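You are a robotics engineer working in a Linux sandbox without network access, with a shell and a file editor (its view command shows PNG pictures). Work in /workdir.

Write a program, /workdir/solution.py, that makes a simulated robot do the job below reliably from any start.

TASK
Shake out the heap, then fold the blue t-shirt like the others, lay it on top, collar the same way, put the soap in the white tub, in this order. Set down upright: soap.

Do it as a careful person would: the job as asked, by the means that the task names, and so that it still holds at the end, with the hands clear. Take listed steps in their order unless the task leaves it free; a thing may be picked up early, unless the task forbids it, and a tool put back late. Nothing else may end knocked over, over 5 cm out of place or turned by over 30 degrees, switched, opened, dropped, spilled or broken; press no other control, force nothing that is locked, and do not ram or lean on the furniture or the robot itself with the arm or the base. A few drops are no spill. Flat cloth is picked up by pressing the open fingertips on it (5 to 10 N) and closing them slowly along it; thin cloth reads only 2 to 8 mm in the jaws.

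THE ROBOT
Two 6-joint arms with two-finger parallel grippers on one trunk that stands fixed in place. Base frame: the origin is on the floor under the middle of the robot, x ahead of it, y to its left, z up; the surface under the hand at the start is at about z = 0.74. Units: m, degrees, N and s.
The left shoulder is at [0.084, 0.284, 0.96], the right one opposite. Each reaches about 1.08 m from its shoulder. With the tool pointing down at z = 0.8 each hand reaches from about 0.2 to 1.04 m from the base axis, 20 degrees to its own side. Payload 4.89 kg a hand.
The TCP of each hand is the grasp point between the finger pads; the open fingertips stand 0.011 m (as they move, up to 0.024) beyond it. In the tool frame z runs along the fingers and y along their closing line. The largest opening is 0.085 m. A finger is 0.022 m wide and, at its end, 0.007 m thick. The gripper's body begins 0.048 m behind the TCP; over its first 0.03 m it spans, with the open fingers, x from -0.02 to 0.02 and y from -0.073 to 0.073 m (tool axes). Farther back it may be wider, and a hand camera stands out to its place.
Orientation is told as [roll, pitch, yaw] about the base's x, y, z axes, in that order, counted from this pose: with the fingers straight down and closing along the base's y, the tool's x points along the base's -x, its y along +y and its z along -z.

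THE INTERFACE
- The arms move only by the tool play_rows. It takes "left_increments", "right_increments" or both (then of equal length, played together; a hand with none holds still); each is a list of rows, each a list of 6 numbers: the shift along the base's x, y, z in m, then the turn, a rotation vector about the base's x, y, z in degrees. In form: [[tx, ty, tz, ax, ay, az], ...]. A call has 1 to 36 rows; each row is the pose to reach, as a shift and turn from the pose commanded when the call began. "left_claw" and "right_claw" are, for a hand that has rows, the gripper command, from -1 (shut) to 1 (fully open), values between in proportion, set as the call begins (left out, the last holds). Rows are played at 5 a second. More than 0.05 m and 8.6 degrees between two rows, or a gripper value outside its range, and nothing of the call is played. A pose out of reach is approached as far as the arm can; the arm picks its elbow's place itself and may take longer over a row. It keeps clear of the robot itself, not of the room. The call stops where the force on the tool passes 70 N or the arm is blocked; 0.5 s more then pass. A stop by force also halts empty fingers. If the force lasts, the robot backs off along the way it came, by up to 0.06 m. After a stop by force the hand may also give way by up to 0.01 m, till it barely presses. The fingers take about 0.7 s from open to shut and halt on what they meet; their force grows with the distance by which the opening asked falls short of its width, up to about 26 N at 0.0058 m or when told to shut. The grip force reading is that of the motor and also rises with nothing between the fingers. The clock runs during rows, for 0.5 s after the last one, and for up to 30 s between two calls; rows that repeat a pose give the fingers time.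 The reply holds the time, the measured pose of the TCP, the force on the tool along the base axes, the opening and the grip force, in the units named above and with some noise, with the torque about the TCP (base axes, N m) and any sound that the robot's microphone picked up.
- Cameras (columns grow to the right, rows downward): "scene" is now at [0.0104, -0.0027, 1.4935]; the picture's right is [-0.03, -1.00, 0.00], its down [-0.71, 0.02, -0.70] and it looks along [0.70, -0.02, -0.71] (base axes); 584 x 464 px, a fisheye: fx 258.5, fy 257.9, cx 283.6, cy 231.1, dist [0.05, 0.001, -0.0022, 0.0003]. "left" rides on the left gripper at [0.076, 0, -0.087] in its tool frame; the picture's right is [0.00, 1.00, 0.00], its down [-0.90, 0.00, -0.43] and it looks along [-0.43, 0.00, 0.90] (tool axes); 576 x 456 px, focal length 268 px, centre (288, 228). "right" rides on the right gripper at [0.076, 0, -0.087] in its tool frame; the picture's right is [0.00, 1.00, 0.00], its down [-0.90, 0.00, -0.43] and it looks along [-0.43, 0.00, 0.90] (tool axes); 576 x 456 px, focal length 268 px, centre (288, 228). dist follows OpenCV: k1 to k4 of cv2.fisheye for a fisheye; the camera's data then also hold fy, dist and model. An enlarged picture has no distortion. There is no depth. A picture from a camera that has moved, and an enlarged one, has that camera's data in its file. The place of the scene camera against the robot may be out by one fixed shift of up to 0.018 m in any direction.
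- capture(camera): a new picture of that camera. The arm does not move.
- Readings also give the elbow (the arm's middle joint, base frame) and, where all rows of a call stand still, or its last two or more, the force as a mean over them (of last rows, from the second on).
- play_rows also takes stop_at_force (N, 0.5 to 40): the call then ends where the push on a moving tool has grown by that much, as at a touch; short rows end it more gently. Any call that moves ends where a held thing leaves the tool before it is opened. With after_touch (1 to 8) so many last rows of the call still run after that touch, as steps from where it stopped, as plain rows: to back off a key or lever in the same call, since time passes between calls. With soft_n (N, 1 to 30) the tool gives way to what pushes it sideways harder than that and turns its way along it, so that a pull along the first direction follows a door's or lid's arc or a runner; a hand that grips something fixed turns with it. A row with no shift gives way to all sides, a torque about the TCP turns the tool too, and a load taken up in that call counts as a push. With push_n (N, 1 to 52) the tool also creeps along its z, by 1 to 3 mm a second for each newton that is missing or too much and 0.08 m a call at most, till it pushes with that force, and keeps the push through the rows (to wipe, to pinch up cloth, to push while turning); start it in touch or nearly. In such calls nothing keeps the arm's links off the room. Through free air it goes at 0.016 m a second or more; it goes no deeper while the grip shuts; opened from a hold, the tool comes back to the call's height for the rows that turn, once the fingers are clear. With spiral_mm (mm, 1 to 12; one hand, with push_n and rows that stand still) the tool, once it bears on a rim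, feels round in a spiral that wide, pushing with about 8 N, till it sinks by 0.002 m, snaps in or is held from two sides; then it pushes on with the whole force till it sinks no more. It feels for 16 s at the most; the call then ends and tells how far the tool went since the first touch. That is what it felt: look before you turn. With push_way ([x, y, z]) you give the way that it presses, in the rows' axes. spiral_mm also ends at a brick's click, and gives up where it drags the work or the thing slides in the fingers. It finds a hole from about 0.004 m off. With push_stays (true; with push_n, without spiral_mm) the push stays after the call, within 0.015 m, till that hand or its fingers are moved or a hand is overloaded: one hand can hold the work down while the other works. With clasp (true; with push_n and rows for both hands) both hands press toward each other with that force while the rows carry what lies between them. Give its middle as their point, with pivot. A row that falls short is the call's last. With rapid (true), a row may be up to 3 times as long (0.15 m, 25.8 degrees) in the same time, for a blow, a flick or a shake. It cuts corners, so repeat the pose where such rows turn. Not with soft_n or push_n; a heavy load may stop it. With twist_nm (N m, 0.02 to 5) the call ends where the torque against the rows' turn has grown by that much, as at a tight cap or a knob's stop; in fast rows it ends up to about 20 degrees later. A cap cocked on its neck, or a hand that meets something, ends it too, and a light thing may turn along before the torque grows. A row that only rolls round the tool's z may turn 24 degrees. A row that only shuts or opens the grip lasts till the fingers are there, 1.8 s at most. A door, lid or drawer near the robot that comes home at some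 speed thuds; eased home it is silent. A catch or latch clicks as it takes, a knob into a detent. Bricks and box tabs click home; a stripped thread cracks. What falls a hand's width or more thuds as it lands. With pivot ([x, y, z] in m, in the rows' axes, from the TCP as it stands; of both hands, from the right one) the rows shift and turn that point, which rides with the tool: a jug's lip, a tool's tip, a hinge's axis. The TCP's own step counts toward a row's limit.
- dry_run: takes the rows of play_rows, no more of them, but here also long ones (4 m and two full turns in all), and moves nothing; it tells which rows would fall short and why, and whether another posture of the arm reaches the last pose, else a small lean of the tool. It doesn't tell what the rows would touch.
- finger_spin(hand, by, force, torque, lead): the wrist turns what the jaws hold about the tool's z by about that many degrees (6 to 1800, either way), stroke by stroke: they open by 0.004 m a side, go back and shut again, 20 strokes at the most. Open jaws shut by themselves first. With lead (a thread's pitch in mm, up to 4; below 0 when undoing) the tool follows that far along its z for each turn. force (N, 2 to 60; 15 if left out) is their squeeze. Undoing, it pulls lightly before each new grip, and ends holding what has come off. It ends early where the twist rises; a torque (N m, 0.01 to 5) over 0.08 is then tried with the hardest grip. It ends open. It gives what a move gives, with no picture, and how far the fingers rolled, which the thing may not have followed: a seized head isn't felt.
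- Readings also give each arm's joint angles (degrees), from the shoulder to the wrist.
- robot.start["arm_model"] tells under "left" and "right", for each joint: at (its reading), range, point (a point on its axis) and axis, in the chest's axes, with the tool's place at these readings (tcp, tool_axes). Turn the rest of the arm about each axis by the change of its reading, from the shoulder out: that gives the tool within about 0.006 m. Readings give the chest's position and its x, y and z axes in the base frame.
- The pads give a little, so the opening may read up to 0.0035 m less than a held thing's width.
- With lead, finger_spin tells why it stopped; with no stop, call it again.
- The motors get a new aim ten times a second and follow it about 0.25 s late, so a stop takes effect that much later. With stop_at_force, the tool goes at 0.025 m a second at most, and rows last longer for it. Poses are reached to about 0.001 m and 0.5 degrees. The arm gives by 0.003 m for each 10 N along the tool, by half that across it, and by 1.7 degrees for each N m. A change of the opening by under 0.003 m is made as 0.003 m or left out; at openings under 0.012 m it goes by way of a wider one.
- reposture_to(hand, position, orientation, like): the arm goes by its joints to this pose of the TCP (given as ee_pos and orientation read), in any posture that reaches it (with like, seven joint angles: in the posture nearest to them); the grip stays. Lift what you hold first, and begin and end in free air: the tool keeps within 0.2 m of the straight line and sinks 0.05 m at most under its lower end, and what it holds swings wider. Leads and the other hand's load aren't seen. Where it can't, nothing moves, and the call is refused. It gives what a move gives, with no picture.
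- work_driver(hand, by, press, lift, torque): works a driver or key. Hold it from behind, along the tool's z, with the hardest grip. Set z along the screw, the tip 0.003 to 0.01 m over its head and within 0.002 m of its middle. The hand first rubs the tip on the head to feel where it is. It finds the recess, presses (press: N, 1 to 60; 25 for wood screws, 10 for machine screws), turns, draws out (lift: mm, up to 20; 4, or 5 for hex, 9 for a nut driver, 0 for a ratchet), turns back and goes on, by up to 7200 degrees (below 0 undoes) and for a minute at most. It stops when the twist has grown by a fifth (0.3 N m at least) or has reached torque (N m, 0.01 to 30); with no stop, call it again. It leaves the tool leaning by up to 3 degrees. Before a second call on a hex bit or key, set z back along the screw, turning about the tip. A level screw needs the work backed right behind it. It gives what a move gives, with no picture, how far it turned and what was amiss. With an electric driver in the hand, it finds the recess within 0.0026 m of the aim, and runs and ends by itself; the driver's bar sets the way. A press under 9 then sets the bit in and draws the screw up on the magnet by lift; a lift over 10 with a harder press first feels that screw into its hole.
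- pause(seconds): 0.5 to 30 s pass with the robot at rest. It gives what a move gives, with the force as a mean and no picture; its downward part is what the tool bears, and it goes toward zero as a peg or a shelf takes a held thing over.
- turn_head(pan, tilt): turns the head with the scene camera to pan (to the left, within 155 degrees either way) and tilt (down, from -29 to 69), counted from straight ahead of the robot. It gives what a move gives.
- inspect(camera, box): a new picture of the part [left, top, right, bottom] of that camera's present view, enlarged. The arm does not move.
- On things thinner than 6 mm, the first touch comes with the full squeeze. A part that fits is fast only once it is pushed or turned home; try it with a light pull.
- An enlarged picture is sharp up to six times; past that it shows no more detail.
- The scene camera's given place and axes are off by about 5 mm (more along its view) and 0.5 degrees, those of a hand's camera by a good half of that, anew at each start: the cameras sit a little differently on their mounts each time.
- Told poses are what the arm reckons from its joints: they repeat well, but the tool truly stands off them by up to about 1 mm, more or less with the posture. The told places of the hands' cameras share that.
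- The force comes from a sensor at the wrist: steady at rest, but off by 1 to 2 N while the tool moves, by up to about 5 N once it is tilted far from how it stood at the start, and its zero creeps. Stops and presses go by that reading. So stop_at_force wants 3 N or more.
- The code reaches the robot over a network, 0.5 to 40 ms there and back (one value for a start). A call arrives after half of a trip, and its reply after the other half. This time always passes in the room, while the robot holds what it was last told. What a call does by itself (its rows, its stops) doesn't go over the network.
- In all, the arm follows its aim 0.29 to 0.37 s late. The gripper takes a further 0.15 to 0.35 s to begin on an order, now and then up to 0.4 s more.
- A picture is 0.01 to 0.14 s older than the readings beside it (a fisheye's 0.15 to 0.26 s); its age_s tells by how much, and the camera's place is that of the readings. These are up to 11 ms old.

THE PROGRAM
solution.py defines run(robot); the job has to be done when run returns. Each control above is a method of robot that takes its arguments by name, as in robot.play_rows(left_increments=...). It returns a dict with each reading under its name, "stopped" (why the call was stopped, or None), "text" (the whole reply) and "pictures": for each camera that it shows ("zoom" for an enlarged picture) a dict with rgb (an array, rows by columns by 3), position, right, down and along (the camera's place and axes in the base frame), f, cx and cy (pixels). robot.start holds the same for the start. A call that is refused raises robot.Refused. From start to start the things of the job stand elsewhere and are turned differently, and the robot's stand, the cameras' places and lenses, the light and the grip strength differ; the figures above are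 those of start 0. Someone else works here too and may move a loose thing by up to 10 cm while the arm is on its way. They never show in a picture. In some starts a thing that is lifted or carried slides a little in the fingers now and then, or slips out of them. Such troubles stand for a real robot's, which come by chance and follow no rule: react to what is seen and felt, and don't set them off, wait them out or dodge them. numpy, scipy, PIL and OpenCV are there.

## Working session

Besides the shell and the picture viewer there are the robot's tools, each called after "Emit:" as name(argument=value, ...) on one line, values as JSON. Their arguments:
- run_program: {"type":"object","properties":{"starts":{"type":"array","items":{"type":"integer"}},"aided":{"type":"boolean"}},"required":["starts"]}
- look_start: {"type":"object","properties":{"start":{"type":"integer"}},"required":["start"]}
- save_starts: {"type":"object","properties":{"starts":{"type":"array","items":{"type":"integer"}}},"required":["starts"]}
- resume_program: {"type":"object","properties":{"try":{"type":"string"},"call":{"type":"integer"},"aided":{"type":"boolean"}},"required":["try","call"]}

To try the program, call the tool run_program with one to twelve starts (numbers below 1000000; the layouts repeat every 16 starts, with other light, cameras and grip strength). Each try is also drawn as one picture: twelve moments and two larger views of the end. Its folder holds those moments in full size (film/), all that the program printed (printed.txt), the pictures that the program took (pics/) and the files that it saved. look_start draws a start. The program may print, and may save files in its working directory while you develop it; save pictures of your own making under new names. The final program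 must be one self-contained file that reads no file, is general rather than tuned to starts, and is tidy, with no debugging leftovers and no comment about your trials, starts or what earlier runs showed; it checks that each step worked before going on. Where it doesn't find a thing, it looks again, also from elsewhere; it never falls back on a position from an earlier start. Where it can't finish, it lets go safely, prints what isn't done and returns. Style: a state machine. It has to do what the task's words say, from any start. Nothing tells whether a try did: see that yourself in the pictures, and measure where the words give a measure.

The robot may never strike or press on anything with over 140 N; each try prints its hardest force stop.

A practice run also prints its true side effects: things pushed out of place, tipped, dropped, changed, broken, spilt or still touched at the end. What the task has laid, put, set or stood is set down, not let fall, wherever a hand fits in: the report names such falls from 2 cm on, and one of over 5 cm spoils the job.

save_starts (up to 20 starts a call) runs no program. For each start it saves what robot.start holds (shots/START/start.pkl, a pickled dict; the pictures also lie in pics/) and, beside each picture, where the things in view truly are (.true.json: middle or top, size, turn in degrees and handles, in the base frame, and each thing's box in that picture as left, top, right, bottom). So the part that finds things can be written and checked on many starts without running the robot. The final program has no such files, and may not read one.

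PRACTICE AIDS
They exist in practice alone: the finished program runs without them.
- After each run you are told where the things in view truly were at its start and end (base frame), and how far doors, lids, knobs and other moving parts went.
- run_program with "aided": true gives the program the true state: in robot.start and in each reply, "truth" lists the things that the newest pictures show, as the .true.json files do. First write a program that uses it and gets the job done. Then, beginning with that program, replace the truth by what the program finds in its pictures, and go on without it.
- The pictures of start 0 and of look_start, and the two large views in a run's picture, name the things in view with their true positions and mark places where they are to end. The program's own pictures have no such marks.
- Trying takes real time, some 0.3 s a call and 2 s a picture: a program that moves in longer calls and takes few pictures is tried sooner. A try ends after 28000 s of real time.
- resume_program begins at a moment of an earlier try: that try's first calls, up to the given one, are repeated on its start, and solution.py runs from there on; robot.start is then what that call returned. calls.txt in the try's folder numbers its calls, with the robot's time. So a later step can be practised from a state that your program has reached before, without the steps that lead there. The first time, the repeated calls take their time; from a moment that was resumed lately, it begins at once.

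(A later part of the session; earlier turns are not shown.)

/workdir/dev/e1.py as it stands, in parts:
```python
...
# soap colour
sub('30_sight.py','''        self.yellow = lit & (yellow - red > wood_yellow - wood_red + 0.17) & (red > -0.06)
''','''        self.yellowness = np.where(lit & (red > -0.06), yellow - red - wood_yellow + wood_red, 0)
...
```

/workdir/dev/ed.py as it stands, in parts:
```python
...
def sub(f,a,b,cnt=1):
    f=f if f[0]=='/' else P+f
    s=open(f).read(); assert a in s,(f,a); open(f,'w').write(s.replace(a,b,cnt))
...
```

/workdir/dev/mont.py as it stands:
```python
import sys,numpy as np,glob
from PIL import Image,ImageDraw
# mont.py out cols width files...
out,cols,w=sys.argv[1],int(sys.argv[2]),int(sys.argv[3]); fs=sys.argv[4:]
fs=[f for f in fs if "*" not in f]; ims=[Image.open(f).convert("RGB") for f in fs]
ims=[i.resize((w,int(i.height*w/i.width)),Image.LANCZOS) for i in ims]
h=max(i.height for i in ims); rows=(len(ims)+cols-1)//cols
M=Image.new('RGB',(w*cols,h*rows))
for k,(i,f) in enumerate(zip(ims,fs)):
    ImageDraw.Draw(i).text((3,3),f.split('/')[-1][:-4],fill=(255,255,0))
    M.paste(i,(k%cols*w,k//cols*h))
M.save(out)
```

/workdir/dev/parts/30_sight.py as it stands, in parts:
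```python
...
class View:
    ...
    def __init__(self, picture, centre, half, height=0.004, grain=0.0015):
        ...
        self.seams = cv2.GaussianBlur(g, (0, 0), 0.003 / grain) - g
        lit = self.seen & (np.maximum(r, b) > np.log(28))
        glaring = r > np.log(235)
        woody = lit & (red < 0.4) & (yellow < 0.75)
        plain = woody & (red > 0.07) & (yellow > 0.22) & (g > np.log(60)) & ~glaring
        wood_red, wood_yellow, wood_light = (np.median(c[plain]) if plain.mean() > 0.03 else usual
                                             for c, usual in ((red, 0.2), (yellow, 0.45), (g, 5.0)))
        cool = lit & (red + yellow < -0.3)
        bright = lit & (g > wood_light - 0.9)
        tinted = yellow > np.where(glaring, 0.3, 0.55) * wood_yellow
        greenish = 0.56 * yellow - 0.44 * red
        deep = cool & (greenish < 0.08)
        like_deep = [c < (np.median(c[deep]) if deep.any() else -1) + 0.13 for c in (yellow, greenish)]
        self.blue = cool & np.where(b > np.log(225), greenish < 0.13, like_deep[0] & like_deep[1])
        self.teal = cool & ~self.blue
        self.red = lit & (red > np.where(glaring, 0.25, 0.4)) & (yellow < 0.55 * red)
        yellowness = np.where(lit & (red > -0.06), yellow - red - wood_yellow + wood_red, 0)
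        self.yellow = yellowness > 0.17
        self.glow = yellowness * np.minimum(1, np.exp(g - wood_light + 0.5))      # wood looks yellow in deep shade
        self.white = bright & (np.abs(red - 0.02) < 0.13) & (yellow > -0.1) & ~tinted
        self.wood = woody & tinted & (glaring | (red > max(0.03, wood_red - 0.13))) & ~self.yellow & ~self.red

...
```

```bash
cd /workdir/dev; python3 - <<'E'
from ed import *
sub('30_sight.py','''        bright = lit & (g > wood_light - 0.9)
''','''        bright = lit & (g > wood_light - 0.6)
''')
sub('30_sight.py','''self.white = bright & (np.abs(red - 0.02) < 0.13) & (yellow > -0.1) & ~tinted''','''self.white = bright & (np.abs(red + 0.2 - wood_red) < 0.14) & (np.abs(yellow + 0.39 - wood_yellow) < 0.15)''')
E
python3 build.py x7; python3 t_aug.py; python3 t_all.py | cut -c1-400;  sed -n '/^class View/,/def cells/p' sol.py
```

```text
(0.12, 0.27, 4.7) 60 bad 0
(0.26, 0.28, 5.0) 60 bad 0
(0.1, 0.55, 4.7) 60 bad 3
     414/v05_shoulders area:0.15->0.074 pr:1.0->0.0 hem:1.0->0.0
     414/v11_pile area:0.049->-1.0 pr:1.0->-1.0 size:[0.254 0.227]->-1.0 out:0.006->-1.0 sun:[0.636 0.463]->-1.0
     414/v23_fold_half area:0.047->-1.0 pr:1.0->-1.0 size:[0.231 0.204]->-1.0 out:0.005->-1.0 sun:[0.634 0.082]->-1.0
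(0.29, 0.55, 5.0) 60 bad 0
(0.12, 0.3, 5.4) 60 bad 10
     403/v11_pile size:[0.25 0.25]->[0.273 0.247]
     404/v07_shoulders area:0.143->0.134
     404/v09_smooth area:0.168->0.162
     404/v13_pile area:0.045->0.052 size:[0.232 0.227]->[0.272 0.229] out:0.023->0.01
     406/v07_fold_side area:0.13->0.126
     409/v11_pile size:[0.248 0.229]->[0.267 0.228] out:0.009->0.015
     410/v33_pile area:0.052->0.057 size:[0.25  0.247]->[0.279 0.247]
(0.2, 0.52, 5.4) 60 bad 0
(0.2, 0.43, 4.55) 60 bad 0
0 10 [(544, ['s:WRONG white tub 0.035'])]
1 10 [(1, ['r:WRONG white tub 0.048']), (17, ['l:soap None']), (129, ['r:WRONG white tub 0.047'])]
2 9 []
3 9 []
4 10 [(516, ['s:no white tub'])]
5 10 [(5, ['s:SHIRT [ 0.81 -0.02]']), (21, ['s:SHIRT [ 0.81 -0.02]']), (101, ['s:SHIRT [ 0.82 -0.03]']), (133, ['s:SHIRT [ 0.82 -0.03]']), (533, ['s:SHIRT [ 0.82 -0.04]']), (565, ['s:SHIRT [ 0.82 -0.02]'])]
6 10 [(102, ['s:WRONG folded re 0.041'])]
7 10 []
8 10 [(120, ['s:WRONG folded re 0.039', 'l:soap None'])]
9 10 []
10 10 []
11 10 [(507, ['s:WRONG folded re 0.035']), (555, ['l:soap 0.026'])]
12 9 [(540, ['s:SHIRT [0.88 0.15]']), (556, ['s:SHIRT [0.88 0.15]'])]
13 9 []
14 10 [(126, ['s:SHIRT [0.86 0.03]']), (510, ['s:SHIRT [0.86 0.04]']), (558, ['s:SHIRT [0.87 0.01]'])]
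15 10 []
class View:
    """A picture redrawn as a plan of a stretch of the table, with its colours sorted."""

    def __init__(self, picture, centre, half, height=0.004, grain=0.0015):
        self.eye = np.array(picture["position"]) - at((0, 0), 0)
        self.corner, self.height, self.grain = np.add(centre, half), height, grain
        rows, columns = np.indices(np.round(2 * np.array(half) / grain).astype(int))
        self.xy = self.corner - grain * np.stack([rows, columns], -1)
        pixels = project(picture, np.dstack([self.xy, np.full(rows.shape, TABLE_Z + height)])).astype(np.float32)
        self.rgb = cv2.remap(picture["rgb"], pixels, None, cv2.INTER_LINEAR)
        self.seen = ((pixels > 1) & (pixels < np.array(picture["rgb"].shape[1::-1]) - 2)).all(-1)
        r, g, b = cv2.split(np.log(cv2.GaussianBlur(self.rgb.astype(np.float32), (0, 0), 0.8) + 4))
        red, yellow = r - g, g - b
        self.seams = cv2.GaussianBlur(g, (0, 0), 0.003 / grain) - g
        lit = self.seen & (np.maximum(r, b) > np.log(28))
        glaring = r > np.log(235)
        woody = lit & (red < 0.4) & (yellow < 0.75)
        plain = woody & (red > 0.07) & (yellow > 0.22) & (g > np.log(60)) & ~glaring
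        wood_red, wood_yellow, wood_light = (np.median(c[plain]) if plain.mean() > 0.03 else usual
                                             for c, usual in ((red, 0.2), (yellow, 0.45), (g, 5.0)))
        cool = lit & (red + yellow < -0.3)
        bright = lit & (g > wood_light - 0.6)
        tinted = yellow > np.where(glaring, 0.3, 0.55) * wood_yellow
        greenish = 0.56 * yellow - 0.44 * red
        deep = cool & (greenish < 0.08)
        like_deep = [c < (np.median(c[deep]) if deep.any() else -1) + 0.13 for c in (yellow, greenish)]
        self.blue = cool & np.where(b > np.log(225), greenish < 0.13, like_deep[0] & like_deep[1])
        self.teal = cool & ~self.blue
        self.red = lit & (red > np.where(glaring, 0.25, 0.4)) & (yellow < 0.55 * red)
        yellowness = np.where(lit & (red > -0.06), yellow - red - wood_yellow + wood_red, 0)
        self.yellow = yellowness > 0.17
        self.glow = yellowness * np.minimum(1, np.exp(g - wood_light + 0.5))      # wood looks yellow in deep shade
        self.white = bright & (np.abs(red + 0.2 - wood_red) < 0.14) & (np.abs(yellow + 0.39 - wood_yellow) < 0.15)
        self.wood = woody & tinted & (glaring | (red > max(0.03, wood_red - 0.13))) & ~self.yellow & ~self.red

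    def cells(self, xy):
```

```bash
cd /workdir/runs; python3 ../dev/mont.py ../dev/v/a.png 10 190 044_start407/v[0-9]*.png 044_start415/v0*.png 044_start415/v1*.png 044_start415/v2[0-4]*.png 044_start415/v2[7-9]*.png 044_start415/v3*.png
```

```text
(no output)
```

View /workdir/dev/v/a.png

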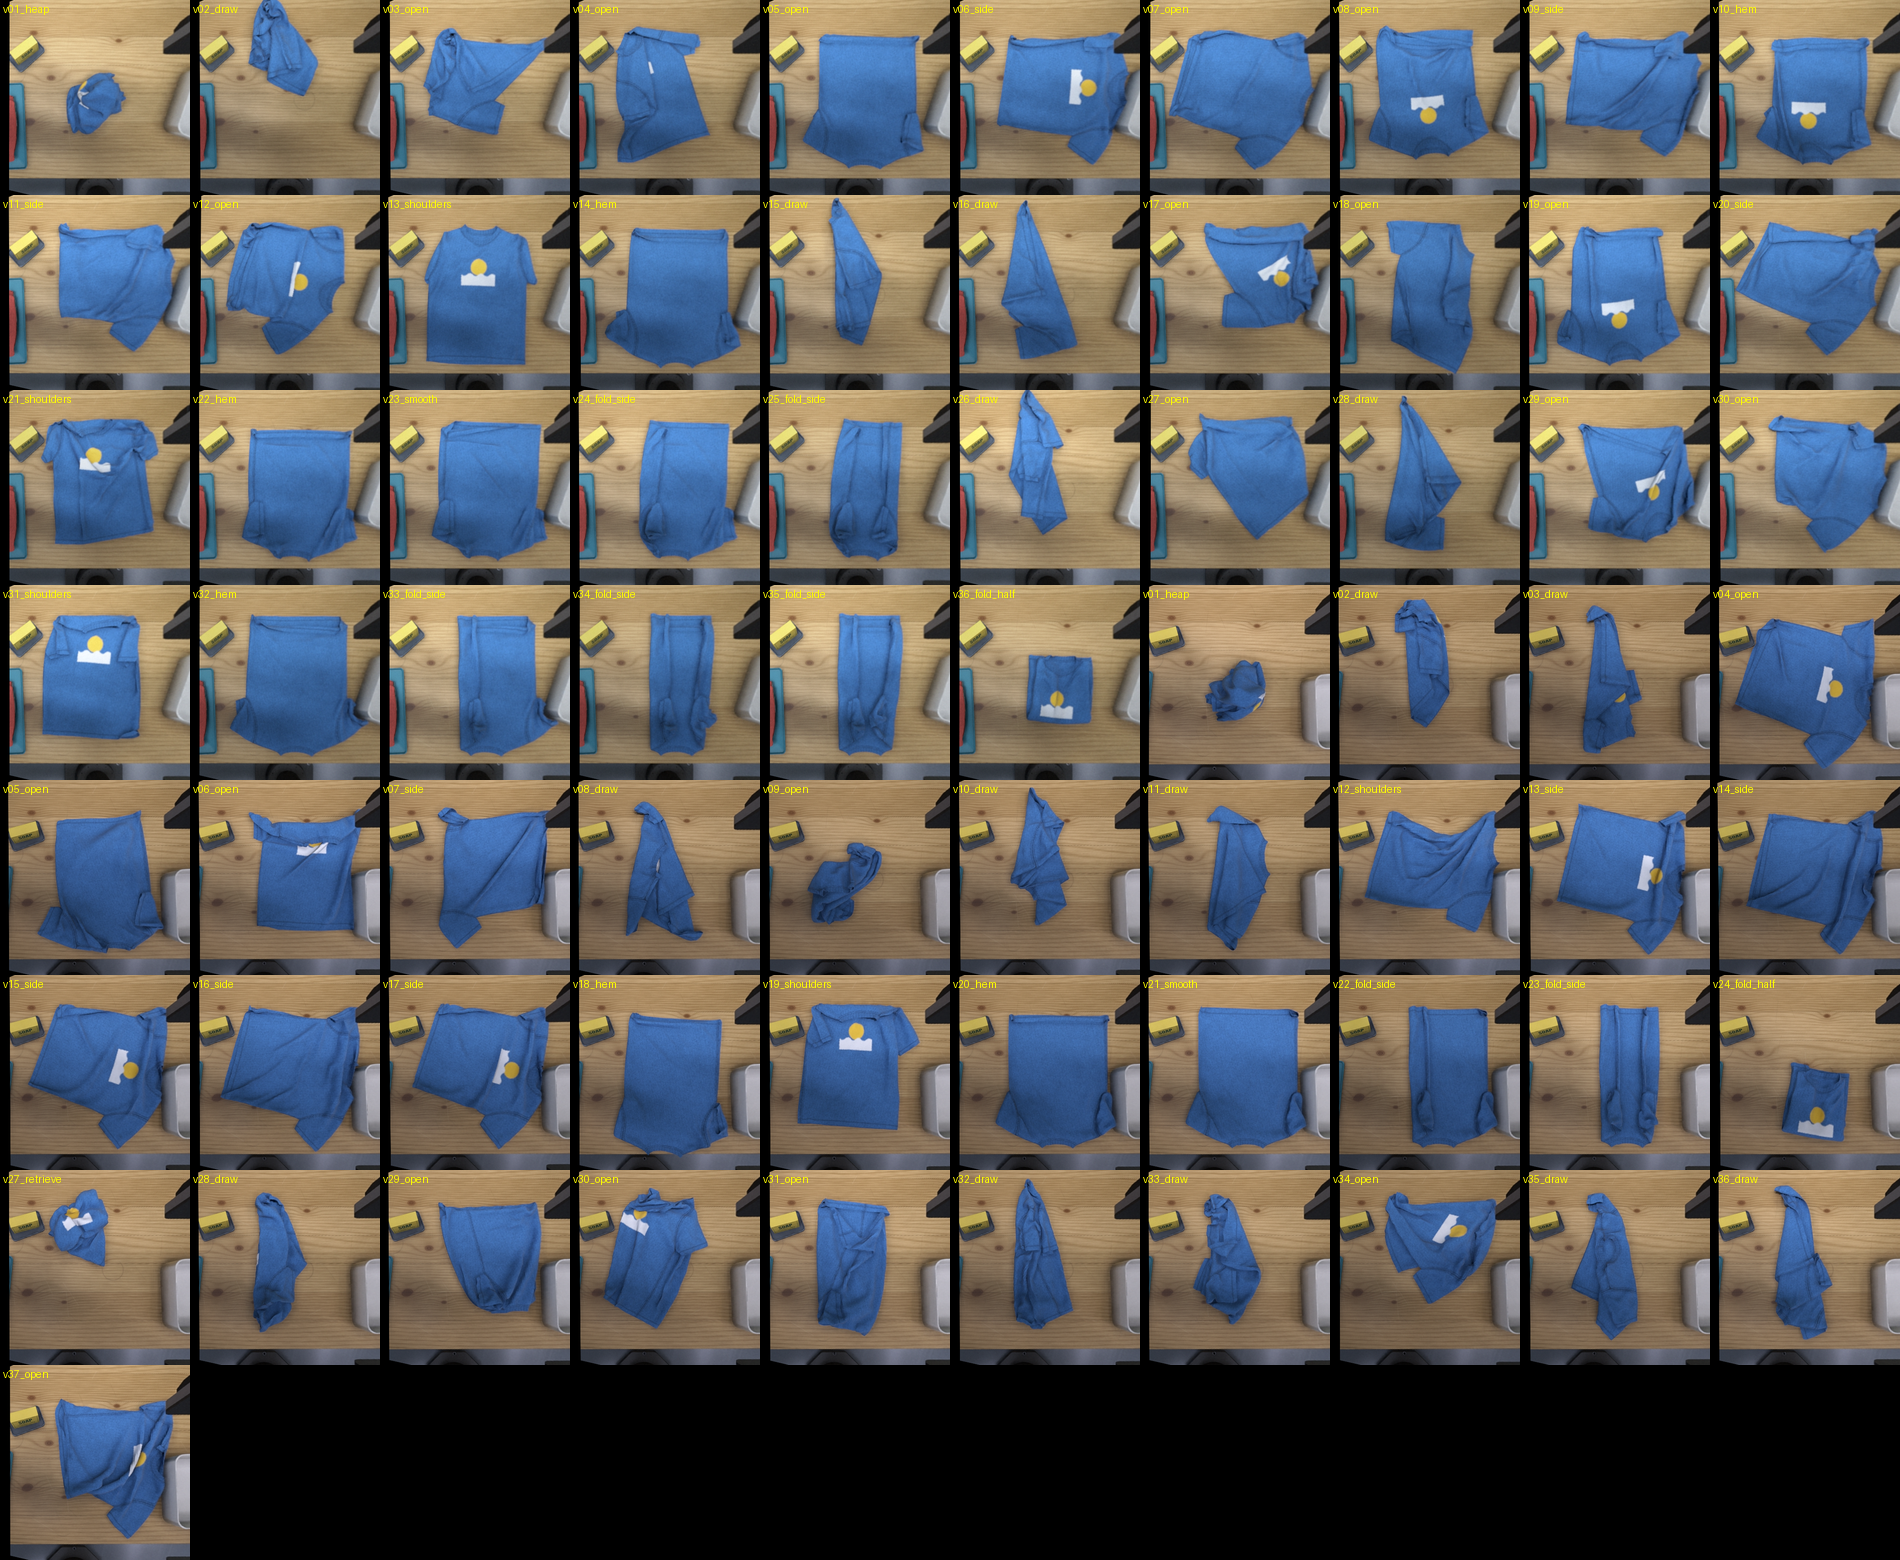

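```bash
cd /workdir; ls; ls dev dev/parts; wc -l dev/parts/*.py
```

```text
dev
pics
runs
shots
solution.py
start0
dev:
__pycache__
body.py
build.py
cal.py
cal_test.py
cast.npy
core.py
dry.py
dry2.py
dry3.py
dry4.py
ds.py
e1.py
e2.py
e3.py
ed.py
exp1.py
exp2.py
exp3.py
exp4.py
exp5.py
exp6.py
fake.py
fake2.py
kin.py
lib.py
mont.py
old
parts
parts_036
parts_043
rows.py
short.py
sol.py
summ.py
t_a.py
t_all.py
t_aug.py
t_aug2.py
t_cast.py
t_cast2.py
t_col.py
t_collar.py
t_exp.py
t_flat.py
t_free.py
t_gap.py
t_head.py
t_hem.py
t_lay.py
t_layout.py
t_p2.py
t_pack.py
t_pile.py
t_plan.py
t_pol.py
t_press.py
t_s2.py
t_s3.py
t_s4.py
t_s5.py
t_s6.py
t_s7.py
t_side.py
t_soap.py
t_span.py
t_st.py
t_tub.py
t_white.py
tail.py
v
viz.py
x1.py
x10.py
x11.py
x12.py
x13.py
x2.py
x3.py
x4.py
x5.py
x6.py
x7.py
x8.py
x9.py

dev/parts:
10_geometry.py
20_body.py
30_sight.py
40_shirt.py
50_work.py
60_job.py
70_fold.py
80_soap.py
90_run.py
  170 dev/parts/10_geometry.py
  164 dev/parts/20_body.py
  206 dev/parts/30_sight.py
  170 dev/parts/40_shirt.py
  196 dev/parts/50_work.py
  234 dev/parts/60_job.py
  200 dev/parts/70_fold.py
   98 dev/parts/80_soap.py
    2 dev/parts/90_run.py
 1440 total
```

```bash
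cd /workdir/dev/parts; cat 10_geometry.py 20_body.py 30_sight.py
```

```text
"""Shake out the blue t-shirt, fold it, lay it on the pile and put the soap in the white tub.

Places are in the base frame (m, degrees); a height is counted from the table top.
A hand's pose is [x, y, height, yaw, lean x, lean y]: where its shut fingertips are,
its turn about the fingers, and how far and which way the fingers point off plumb.
"""
from contextlib import suppress
from dataclasses import dataclass, replace
from functools import cache, partial
from itertools import product, takewhile

import cv2
import numpy as np
from scipy.ndimage import gaussian_filter1d, map_coordinates, maximum_filter1d
from scipy.optimize import least_squares

HANDS = ("left", "right")
SIDE = {"left": 1, "right": -1}
OTHER = {"left": "right", "right": "left"}
TABLE_Z = 0.74
TABLE_DEPTH = 0.7
TABLE_PLAN = ((0.75, 0.05), (0.45, 0.8))      # middle and half size of the area that the table can stand in
UP = np.array([0.0, 0.0, 1.0])
AHEAD = np.array([1.0, 0.0])

TIP = 0.024                                   # shut fingertips beyond the TCP
WIDE = 0.085                                  # largest opening
EMPTY = 0.0009                                # shut jaws that read less hold nothing
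OUTWARD_YAW = {"left": -90, "right": 90}      # jaws closing along x, camera outward
MIDDLE_YAW = {"left": -16, "right": 35}       # middle of the wrist's range
ARM_GAP = 0.04                                # least room planned between the two arms
CLEAR = 0.11                                  # height at which fingertips pass over everything

SHIRT_LENGTH, HEM_WIDTH, NECK_WIDTH, SHIRT_AREA = 0.488, 0.315, 0.11, 0.181
COLLAR_LINE = ((0, 0.02, 0.04, 0.055, 0.07, 0.15),          # offset from the neck's middle
               (0.013, 0.012, 0.007, 0, 0.012, 0.043))      # how far the outline lies below the collar's tips
SUN_DEPTH = 0.143                             # from the collar's tips to the middle of the print


class Trouble(Exception):
    """A step did not go as planned."""


# ---------------------------------------------------------------- geometry

def length(v):
    return np.linalg.norm(v, axis=-1)


def unit(v):
    v = np.asarray(v, float)
    return v / (length(v)[..., None] + 1e-12)


def perp(v):
    """The vector turned a quarter turn to the left."""
    return np.stack([-v[..., 1], v[..., 0]], -1)


def heading(degrees):
    return np.stack([np.cos(np.radians(degrees)), np.sin(np.radians(degrees))], -1)


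def angle_of(v):
    return np.degrees(np.arctan2(v[..., 1], v[..., 0]))


def wrap(degrees, period=360):
    return (degrees + period / 2) % period - period / 2


def turn_to_level(left, right):
    """The turn that brings two places level with each other, the first on the left."""
    return wrap(90 - angle_of(left - right))


def at(xy, height):
    return np.array([xy[0], xy[1], TABLE_Z + height])


def spin(x, y, z):
    """The matrix of a rotation vector in degrees."""
    return cv2.Rodrigues(np.radians([x, y, z], dtype=float))[0]


def spin_vector(matrix):
    return np.degrees(cv2.Rodrigues(matrix)[0].ravel())


def pose(xy, height, yaw, lean=(0, 0)):
    return np.array([xy[0], xy[1], height, yaw, lean[0], lean[1]], float)


def raised(p, height):
    return pose(p, height, p[3], p[4:])


def shifted(p, by, rise=0.0):
    return pose(p[:2] + by, p[2] + rise, p[3], p[4:])


def backed(p, by):
    """The pose drawn back along the fingers."""
    back = by * rotation(p)[:, 2]
    return shifted(p, back[:2], back[2])


def arc(start, goal, height, end, lean):
    """Poses that turn pinched cloth over onto the goal; the fingers end pointing back at the crease."""
    step = goal - start[:2]
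    return [pose(start[:2] + step * (t + np.sin(np.pi * t / 2) ** 2) / 2, height * np.sin(np.pi * t) + end * t,
                 start[3], (1 - t) * start[4:] - t * lean * unit(step)) for t in np.linspace(0, 1, 7)[1:]]


def rotation(p):
    return spin(p[5], -p[4], 0) @ spin(0, 0, p[3])


def tool(p):
    """The TCP and the rotation of a pose."""
    turn = rotation(p)
    return at(p, p[2]) + TIP * turn[:, 2], turn


def hand_points(p, opening):
    """Outermost points of the fingers, the gripper, its camera and the wrist, as x, y, height."""
    slabs = [(-0.011, 0.011, opening / 2 + 0.007, 0.013 * (opening / WIDE) ** 2.3),
             (-0.018, 0.018, opening / 4 + 0.045, 0.055),
             (-0.02, 0.02, 0.073, 0.075),
             (-0.1, 0.04, 0.028, 0.095),
             (-0.1, 0.04, 0.04, 0.135),
             (-0.055, 0.055, 0.055, 0.21)]
    points = [(x, y, z) for back, front, half, z in slabs for x in (back, front) for y in np.linspace(-half, half, 5)]
    return p[:3] + np.array(points) @ rotation(p).T


@dataclass
class Box:
    """An upright box on the table; its length runs along its yaw."""
    size: tuple
    foot: float = 0.0
    centre: np.ndarray = None
    yaw: float = 0.0

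    @property
    def top(self):
        return self.foot + self.size[2]

    @property
    def axes(self):
        return heading(np.array([self.yaw, self.yaw + 90]))

    def corners(self):
        signs = np.array([(1, 1), (-1, 1), (-1, -1), (1, -1)])
        return self.centre + signs * self.size[:2] / 2 @ self.axes

    def distance(self, points):
        """How far each of the points (x, y, height) is outside; below zero inside."""
        flat = np.abs((points[:, :2] - self.centre) @ self.axes.T) - np.array(self.size[:2]) / 2
        out = np.c_[flat, points[:, 2] - self.top]
        return length(np.maximum(out, 0)) + np.minimum(out.max(1), 0)


TRAY = Box((0.30, 0.26, 0.012))
PILE = Box((0.24, 0.21, 0.015), foot=0.03)
TUB = Box((0.30, 0.23, 0.075))
DISH = Box((0.12, 0.07, 0.004))
SOAP = Box((0.09, 0.03, 0.056), foot=0.004)


# ---------------------------------------------------------------- the robot

class Arm:
    """Reach and outline of one arm, from the robot's own model."""

    def __init__(self, model, chest):
        joints = np.array(model["point"]) + chest
        axis = unit(model["axis"][1])
        fingers = np.array(model["tool_axes"][2])
        hand = np.array(model["tcp"]) + chest - joints[5]
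        self.base = joints[0]
        self.upper, self.fore = (length(v - (v @ axis) * axis)
                                 for v in (joints[3] - joints[1], joints[4] - joints[3]))
        self.offset = (joints[5] - joints[0]) @ axis
        self.hand = hand @ fingers
        self.link = length(hand - self.hand * fingers)

    def wrist(self, p):
        """The forearm's end, the two wrist bends and the TCP, seen from the shoulder."""
        tcp, turn = tool(p)
        x, y, z = turn[:, 2]
        outer = tcp + self.hand * turn[:, 2] - self.base
        pan = np.arctan2(outer[1], outer[0]) - np.arcsin(np.clip(self.offset / np.hypot(*outer[:2]), -1, 1))
        s, c = np.sin(pan), np.cos(pan)
        inner = outer - self.link * unit([c * z, s * z, -c * x - s * y])
        normal = np.array([-s, c, 0])
        return inner - (inner @ normal) * normal, inner, outer, tcp - self.base

    def slack(self, p):
        """How much reach is left at this pose."""
        return self.upper + self.fore - length(self.wrist(p)[0])

    def nearest(self, y):
        """The least x at which the hand can work at table height without the arm meeting the body."""
        return max(0.27, self.base[0] + np.sqrt(max(0.0, 0.31 ** 2 - (y - self.base[1]) ** 2)))

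    def fit(self, p):
        """The same fingertip place, with the fingers leaning outward as far as the reach asks."""
        step = np.r_[0, 0, 0, 0, 2 * unit(p[:2] - self.base[:2])]
        slack = self.slack(p)
        while slack < 0.01 and length(p[4:]) < 62:
            better = self.slack(p + step)
            if better <= slack:
                break
            p, slack = p + step, better
        return p

    def balls(self, p):
        """Balls that together fill the links and the hand, as x, y, z, radius."""
        fore, inner, outer, tcp = self.wrist(p)
        way, aside, turn = unit(fore), unit(inner - fore), rotation(p)
        span = min(length(fore), self.upper + self.fore - 1e-4)
        along = (self.upper ** 2 - self.fore ** 2 + span ** 2) / (2 * span)
        elbow = along * way + np.sqrt(self.upper ** 2 - along ** 2) * unit(UP - way * way[2])
        links = [(0.137 * aside, elbow + 0.137 * aside, 0.062), (elbow + 0.18 * aside, elbow, 0.058),
                 (elbow, fore, 0.041), (fore, inner, 0.04), (inner + 0.04 * unit(inner - outer), outer, 0.04),
                 (outer + 0.04 * turn[:, 2], tcp, 0.035),
                 (tcp + turn @ (0, -0.06, 0.08), tcp + turn @ (0, 0.06, 0.08), 0.015),
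                 (tcp + turn @ (-0.09, 0, 0.11), tcp + turn @ (0, 0, 0.11), 0.012)]
        return np.concatenate([np.linspace([*a + self.base, r], [*b + self.base, r], 2 + int(length(b - a) / 0.04))
                               for a, b, r in links])


def room_between(a, b):
    return (length(a[:, None, :3] - b[:, :3]) - a[:, None, 3] - b[:, 3]).min()


class Body:
    """Moves the hands through poses and takes pictures."""

    def __init__(self, robot):
        self.robot = robot
        self.now = dict(robot.start)
        chest = np.array(robot.start["chest position"])
        self.arms = {h: Arm(robot.start["arm_model"][h], chest) for h in HANDS}

    def call(self, name, **arguments):
        try:
            reply = getattr(self.robot, name)(**arguments)
        except self.robot.Refused as refusal:
            raise Trouble(f"{name} was refused: {refusal}") from None
        self.now.update(reply)
        return reply

    def opening(self, hand):
        return self.now[hand + "_opening"]

    def push(self, hand):
        """How hard the hand bears down."""
        return self.now[hand + "_wrist_force"][2]

    def pose(self, hand):
        """The hand's pose by the latest readings."""
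        roll, pitch, yaw = self.now[hand + "_orientation"]
        turn = spin(0, 0, yaw) @ spin(0, pitch, 0) @ spin(roll, 0, 0)
        fingers = -turn[:, 2]
        lean = unit(fingers[:2]) * np.degrees(np.arccos(np.clip(-fingers[2], -1, 1)))
        yaw = angle_of((spin(-lean[1], lean[0], 0) @ turn)[:2, 0])
        tip = self.now[hand + "_ee_pos"] + TIP * fingers
        return pose(tip, tip[2] - TABLE_Z, MIDDLE_YAW[hand] + wrap(yaw - MIDDLE_YAW[hand]), lean)

    def gap(self, poses):
        """The room between the arms; a hand without a pose stays where it is."""
        return room_between(*(self.arms[h].balls(poses[h] if h in poses else self.pose(h)) for h in HANDS))

    def rows(self, paths, speed):
        """The poses of the hands, five a second, through the waypoints of their paths."""
        def between(a, b, pace):
            step = b - a
            far = (length(step[:, :3]) + TIP * np.radians(length(step[:, 4:]))).max()
            count = max(far / (0.199 * pace), length(step[:, 3:]).max() / (33 * max(pace, 0.25)), 0.5)
            return np.linspace(a, b, int(np.ceil(count)) + 1)[1:]

        count = max(map(len, paths.values()))
        keys = np.stack([[self.pose(h), *path, *path[-1:] * (count - len(path))] for h, path in paths.items()], 1)
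        rows = [keys[0]]
        for a, b, pace in zip(keys, keys[1:], np.broadcast_to(speed, count)):
            for row in between(a, b, pace):
                fitted = np.array([self.arms[h].fit(p) for h, p in zip(paths, row)])
                rows.extend(between(rows[-1], fitted, 0.25 if pace <= 0.25 else 0.75))
        return np.array(rows)

    def move(self, paths, speed=0.25, opening=None, rest=0, **options):
        """Plays the hands' paths together. Returns whether the touch that was asked for ended them."""
        rows = self.rows(paths, speed)
        rows = np.concatenate([rows, *[rows[-1:]] * rest])
        if np.max(speed) > 0.25:
            options["rapid"] = True
        for first in range(0, len(rows) - 1, 36):
            arguments = dict(options)
            for k, hand in enumerate(paths):
                origin, turn = tool(rows[first, k])
                arguments[hand + "_increments"] = [np.r_[p - origin, spin_vector(r @ turn.T)].tolist()
                                                   for p, r in map(tool, rows[first + 1:first + 37, k])]
                if first == 0 and opening is not None:
                    arguments[hand + "_claw"] = 2 * opening / WIDE - 1
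            reply = self.call("play_rows", **arguments)
            if reply["stopped"] and "stop_at_force" in options and "arm" not in reply["stopped"]:
                return True
            if reply["stopped"] or any("out of reach" in key for key in reply):
                raise Trouble(f"a move ended early: {reply['stopped'] or 'out of reach'}")
        return False

    def stay(self, hands, rows=1, opening=None, **options):
        """Holds the hands in place, to work the jaws or to press."""
        for hand in hands:
            options[hand + "_increments"] = [[0.0] * 6] * rows
            if opening is not None:
                options[hand + "_claw"] = 2 * opening / WIDE - 1
        self.call("play_rows", **options)

    def capture(self, camera):
        return self.call("capture", camera=camera)["pictures"][camera]

    def enlarge(self, camera, picture, centre, half):
        """A close picture of the stretch of table around a place, framed in a plain one."""
        corners = [at(centre + np.multiply(half, signs), h) for signs in product((-1, 1), repeat=2) for h in (0, 0.06)]
        pixels = project(picture, np.array(corners))
        limit = np.array(picture["rgb"].shape[1::-1])
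        low = np.clip(pixels.min(0), 0, limit - 40)
        high = np.clip(pixels.max(0), low + 40, limit)
        return self.call("inspect", camera=camera, box=[int(v) for v in (*low, *high)])["pictures"]["zoom"]


# ---------------------------------------------------------------- seeing

def project(picture, points):
    """The pixels at which points of the base frame appear."""
    offset = points - np.array(picture["position"])
    x, y, z = (offset @ np.array(picture[axis]) for axis in ("right", "down", "along"))
    if picture.get("model") == "fisheye":
        radius = np.hypot(x, y) + 1e-12
        angle = np.arctan2(radius, z)
        scale = angle * np.polyval([*picture["dist"][::-1], 1], angle ** 2) / radius
    else:
        scale = 1 / np.maximum(z, 1e-3)
    return np.stack([picture["cx"] + picture["f"] * scale * x,
                     picture["cy"] + picture.get("fy", picture["f"]) * scale * y], -1)


def opened(mask, size):
    return cv2.morphologyEx(mask.astype(np.uint8), cv2.MORPH_OPEN, np.ones((size, size), np.uint8))


def area_of(outline):
    """Signed: positive for an outline that runs anticlockwise."""
    return (perp(outline) * np.roll(outline, -1, 0)).sum() / 2


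def hull_of(points):
    return cv2.convexHull(points.astype(np.float32))[:, 0]


def square_up(outline, model):
    """The box around a roughly rectangular outline, turned as its four sides are on the mean."""
    yaw = cv2.minAreaRect(outline.astype(np.float32))[2]
    for _ in range(2):
        slants = []
        for way in heading(yaw + np.arange(0, 360, 90)):
            out, along = (outline - outline.mean(0)) @ way, (outline - outline.mean(0)) @ perp(way)
            side = (out > 0) & (np.abs(along) < 0.33 * np.ptp(along))
            slants.append(np.polyfit(along[side], out[side], 1)[0] if side.sum() > 5 else 0)
        yaw -= np.degrees(np.mean(slants))
    axes = heading(np.array([yaw, yaw + 90]))
    low, high = np.percentile(outline @ axes.T, [1, 99], axis=0)
    return replace(model, size=(*(high - low), model.size[2]), centre=(low + high) / 2 @ axes, yaw=yaw)


def turned_to(box, yaw):
    """The same box, told from the side that faces most nearly that way."""
    quarters = round(wrap(yaw - box.yaw) / 90)
    size = (box.size[1], box.size[0], box.size[2]) if quarters % 2 else box.size
    return replace(box, size=size, yaw=yaw + wrap(box.yaw - yaw, 90))


def collar_zone(box):
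    """Places where the collar seam of a folded shirt runs if the box's yaw points to the collar."""
    grid = np.array(list(product(np.arange(0.016, 0.075, 0.001), np.arange(-0.045, 0.046, 0.003))))
    return box.centre + np.c_[box.size[0] / 2 - grid[:, 0], grid[:, 1]] @ box.axes


class View:
    """A picture redrawn as a plan of a stretch of the table, with its colours sorted."""

    def __init__(self, picture, centre, half, height=0.004, grain=0.0015):
        self.eye = np.array(picture["position"]) - at((0, 0), 0)
        self.corner, self.height, self.grain = np.add(centre, half), height, grain
        rows, columns = np.indices(np.round(2 * np.array(half) / grain).astype(int))
        self.xy = self.corner - grain * np.stack([rows, columns], -1)
        pixels = project(picture, np.dstack([self.xy, np.full(rows.shape, TABLE_Z + height)])).astype(np.float32)
        self.rgb = cv2.remap(picture["rgb"], pixels, None, cv2.INTER_LINEAR)
        self.seen = ((pixels > 1) & (pixels < np.array(picture["rgb"].shape[1::-1]) - 2)).all(-1)
        r, g, b = cv2.split(np.log(cv2.GaussianBlur(self.rgb.astype(np.float32), (0, 0), 0.8) + 4))
        red, yellow = r - g, g - b
        self.seams = cv2.GaussianBlur(g, (0, 0), 0.003 / grain) - g
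        lit = self.seen & (np.maximum(r, b) > np.log(28))
        glaring = r > np.log(235)
        woody = lit & (red < 0.4) & (yellow < 0.75)
        plain = woody & (red > 0.07) & (yellow > 0.22) & (g > np.log(60)) & ~glaring
        wood_red, wood_yellow, wood_light = (np.median(c[plain]) if plain.mean() > 0.03 else usual
                                             for c, usual in ((red, 0.2), (yellow, 0.45), (g, 5.0)))
        cool = lit & (red + yellow < -0.3)
        bright = lit & (g > wood_light - 0.6)
        tinted = yellow > np.where(glaring, 0.3, 0.55) * wood_yellow
        greenish = 0.56 * yellow - 0.44 * red
        deep = cool & (greenish < 0.08)
        like_deep = [c < (np.median(c[deep]) if deep.any() else -1) + 0.13 for c in (yellow, greenish)]
        self.blue = cool & np.where(b > np.log(225), greenish < 0.13, like_deep[0] & like_deep[1])
        self.teal = cool & ~self.blue
        self.red = lit & (red > np.where(glaring, 0.25, 0.4)) & (yellow < 0.55 * red)
        yellowness = np.where(lit & (red > -0.06), yellow - red - wood_yellow + wood_red, 0)
        self.yellow = yellowness > 0.17
        self.glow = yellowness * np.minimum(1, np.exp(g - wood_light + 0.5))      # wood looks yellow in deep shade
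        self.white = bright & (np.abs(red + 0.2 - wood_red) < 0.14) & (np.abs(yellow + 0.39 - wood_yellow) < 0.15)
        self.wood = woody & tinted & (glaring | (red > max(0.03, wood_red - 0.13))) & ~self.yellow & ~self.red

    def cells(self, xy):
        """Row and column of places."""
        return (self.corner - xy) / self.grain

    def sample(self, layer, xy):
        return map_coordinates(layer.astype(np.float32), np.moveaxis(self.cells(xy), -1, 0), order=1)

    def inside(self, outline):
        mask = np.zeros(self.seen.shape, np.uint8)
        cv2.fillPoly(mask, [np.round(self.cells(outline)[:, ::-1]).astype(np.int32)], 1)
        return mask > 0

    def blobs(self, mask, least):
        """The outlines of the patches of at least that area, anticlockwise, the largest first."""
        contours, _ = cv2.findContours(opened(mask, 2 if self.grain > 0.002 else 3), cv2.RETR_EXTERNAL,
                                       cv2.CHAIN_APPROX_NONE)
        outlines = [self.corner - self.grain * c[:, 0, ::-1] for c in contours if len(c) > 8]
        outlines = [o if area_of(o) > 0 else o[::-1] for o in outlines]
        return sorted((o for o in outlines if area_of(o) >= least), key=area_of, reverse=True)

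    def shadow(self, xy, height):
        """Where places at that height show in this plan."""
        return self.eye[:2] + (xy - self.eye[:2]) * (self.eye[2] - self.height) / (self.eye[2] - height)

    def beside(self, mask, outline):
        """Which points of an outline have that colour close by."""
        reach = 2 * round(0.012 / self.grain) + 1
        return self.sample(cv2.dilate(opened(mask, 2), np.ones((reach, reach), np.uint8)), outline) > 0.5

    def fit_box(self, edge, model, taper=0.0):
        """The box whose silhouette passes best through the edge points, and the misfit."""
        points = edge[::max(1, len(edge) // 120)]

        def misfit(v):
            box = replace(model, centre=v[:2], yaw=v[2])
            top = box.corners()
            foot = top + taper * unit(box.centre - top)
            top, foot = self.shadow(top, box.top), self.shadow(foot, box.foot)
            ways = np.r_[box.axes, perp(unit(top - foot))]
            ways = np.r_[ways, -ways].T
            return (points @ ways - (np.r_[top, foot] @ ways).max(0)).max(1)

        middle = (edge.min(0) + edge.max(0)) / 2
        guess = 2 * middle - self.shadow(middle, (model.foot + model.top) / 2)
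        starts = sorted((np.r_[guess, yaw] for yaw in range(-90, 90, 15)), key=lambda v: np.abs(misfit(v)).mean())
        fit = min((least_squares(misfit, v, loss="soft_l1", f_scale=0.002, x_scale=[0.01, 0.01, 5], max_nfev=25)
                   for v in starts[:3]), key=lambda f: f.cost)
        return replace(model, centre=fit.x[:2], yaw=wrap(fit.x[2], 180)), np.abs(fit.fun).mean()

    def best_box(self, edges, model, tolerance, taper=0.0):
        enough = 0.9 * sum(model.size[:2]) / self.grain
        fits = [self.fit_box(edge, model, taper) for edge in edges[:6] if len(edge) > enough]
        box, misfit = min(fits, key=lambda f: f[1], default=(None, np.inf))
        return box if misfit < tolerance else None

    def lifted(self, outline, height):
        """Where an outline of this plan truly is if it lies at that height."""
        return self.eye[:2] + (outline - self.eye[:2]) * (self.eye[2] - height) / (self.eye[2] - self.height)

    def stitching(self, xy):
        """How strongly dark seam lines show around these places."""
        return np.percentile(self.sample(self.seams, xy), 96)

    def find_pile(self):
        """The red top shirt, known by the teal tray around it; its yaw points to its collar."""
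        for top in self.blobs(self.red, 0.03):
            box = square_up(self.lifted(top, PILE.foot), PILE)
            whole = np.abs(np.sort(box.size[:2]) - np.sort(PILE.size[:2])).max() < 0.035
            if whole and self.beside(self.teal, top + 0.008 * unit(top - top.mean(0))).mean() > 0.25:
                sides = [turned_to(box, box.yaw + turn) for turn in (0, 90, 180, 270)]
                best = max(sides, key=lambda side: self.stitching(self.shadow(collar_zone(side), PILE.top)))
                return replace(best, yaw=wrap(best.yaw))
        return None

    def find_shirt(self):
        patches = self.blobs(self.blue, 0.008)
        return Shirt(self, patches[0]) if patches else None

    def find_tub(self):
        """The white tub: the pale patch on the table that has its shape."""
        wood = np.concatenate([np.empty((0, 2)), *self.blobs(self.wood, 0.02)])
        if not len(wood):
            return None
        table = self.inside(hull_of(wood))
        pale = self.white | self.seen & ~self.wood & ~self.blue & ~self.teal & ~self.red & (self.rgb[..., 1] > 50)
        outlines = self.blobs(opened(pale & table, round(0.02 / self.grain)), 0.035)
        return self.best_box([o[self.beside(self.wood, o)] for o in outlines], TUB, 0.009, taper=0.02)

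    def soap_outlines(self, beyond, level=0.17):
        """Yellow patches of the soap's size on the table and off the shirt, whose print is yellow too."""
        mask = (self.glow > level) & (self.xy[..., 0] > beyond)
        for outline in self.blobs(self.blue, 0.01)[:1]:
            mask &= ~self.inside(outline)
        size = 2 * round(0.003 / self.grain) + 1
        mask = cv2.morphologyEx(mask.astype(np.uint8), cv2.MORPH_CLOSE, np.ones((size, size), np.uint8))
        hulls = [self.inside(hull_of(o)) for o in self.blobs(mask, 0.0016) if area_of(o) < 0.016]
        return [self.blobs(hull, 0)[0] for hull in hulls]

    def find_soap(self, beyond, tolerance=0.004):
        """The soap, if it stands upright farther out than that x."""
        outlines = [o for level in (0.11, 0.17, 0.26) for o in self.soap_outlines(beyond, level)[:2]]
        return self.best_box(outlines, SOAP, tolerance)

    def find_table_edge(self, beyond):
        """The x of the table's near edge: where the wood ends, short of a place known to be on it."""
        wood = self.wood.astype(np.float32)
        bare = (self.seen & ~self.wood & ~self.blue & ~self.teal & ~self.red).astype(np.float32)
        band = max(2, round(0.015 / self.grain))
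        score = [(wood[k - band:k].mean(0) * bare[k:k + band].mean(0)).mean() for k in range(band, len(wood) - band)]
        x = self.xy[band:len(wood) - band, 0, 0] + self.grain / 2
        score = np.where(x < beyond, score, 0)
        return x[score.argmax()] if score.max() > 0.15 else None
```

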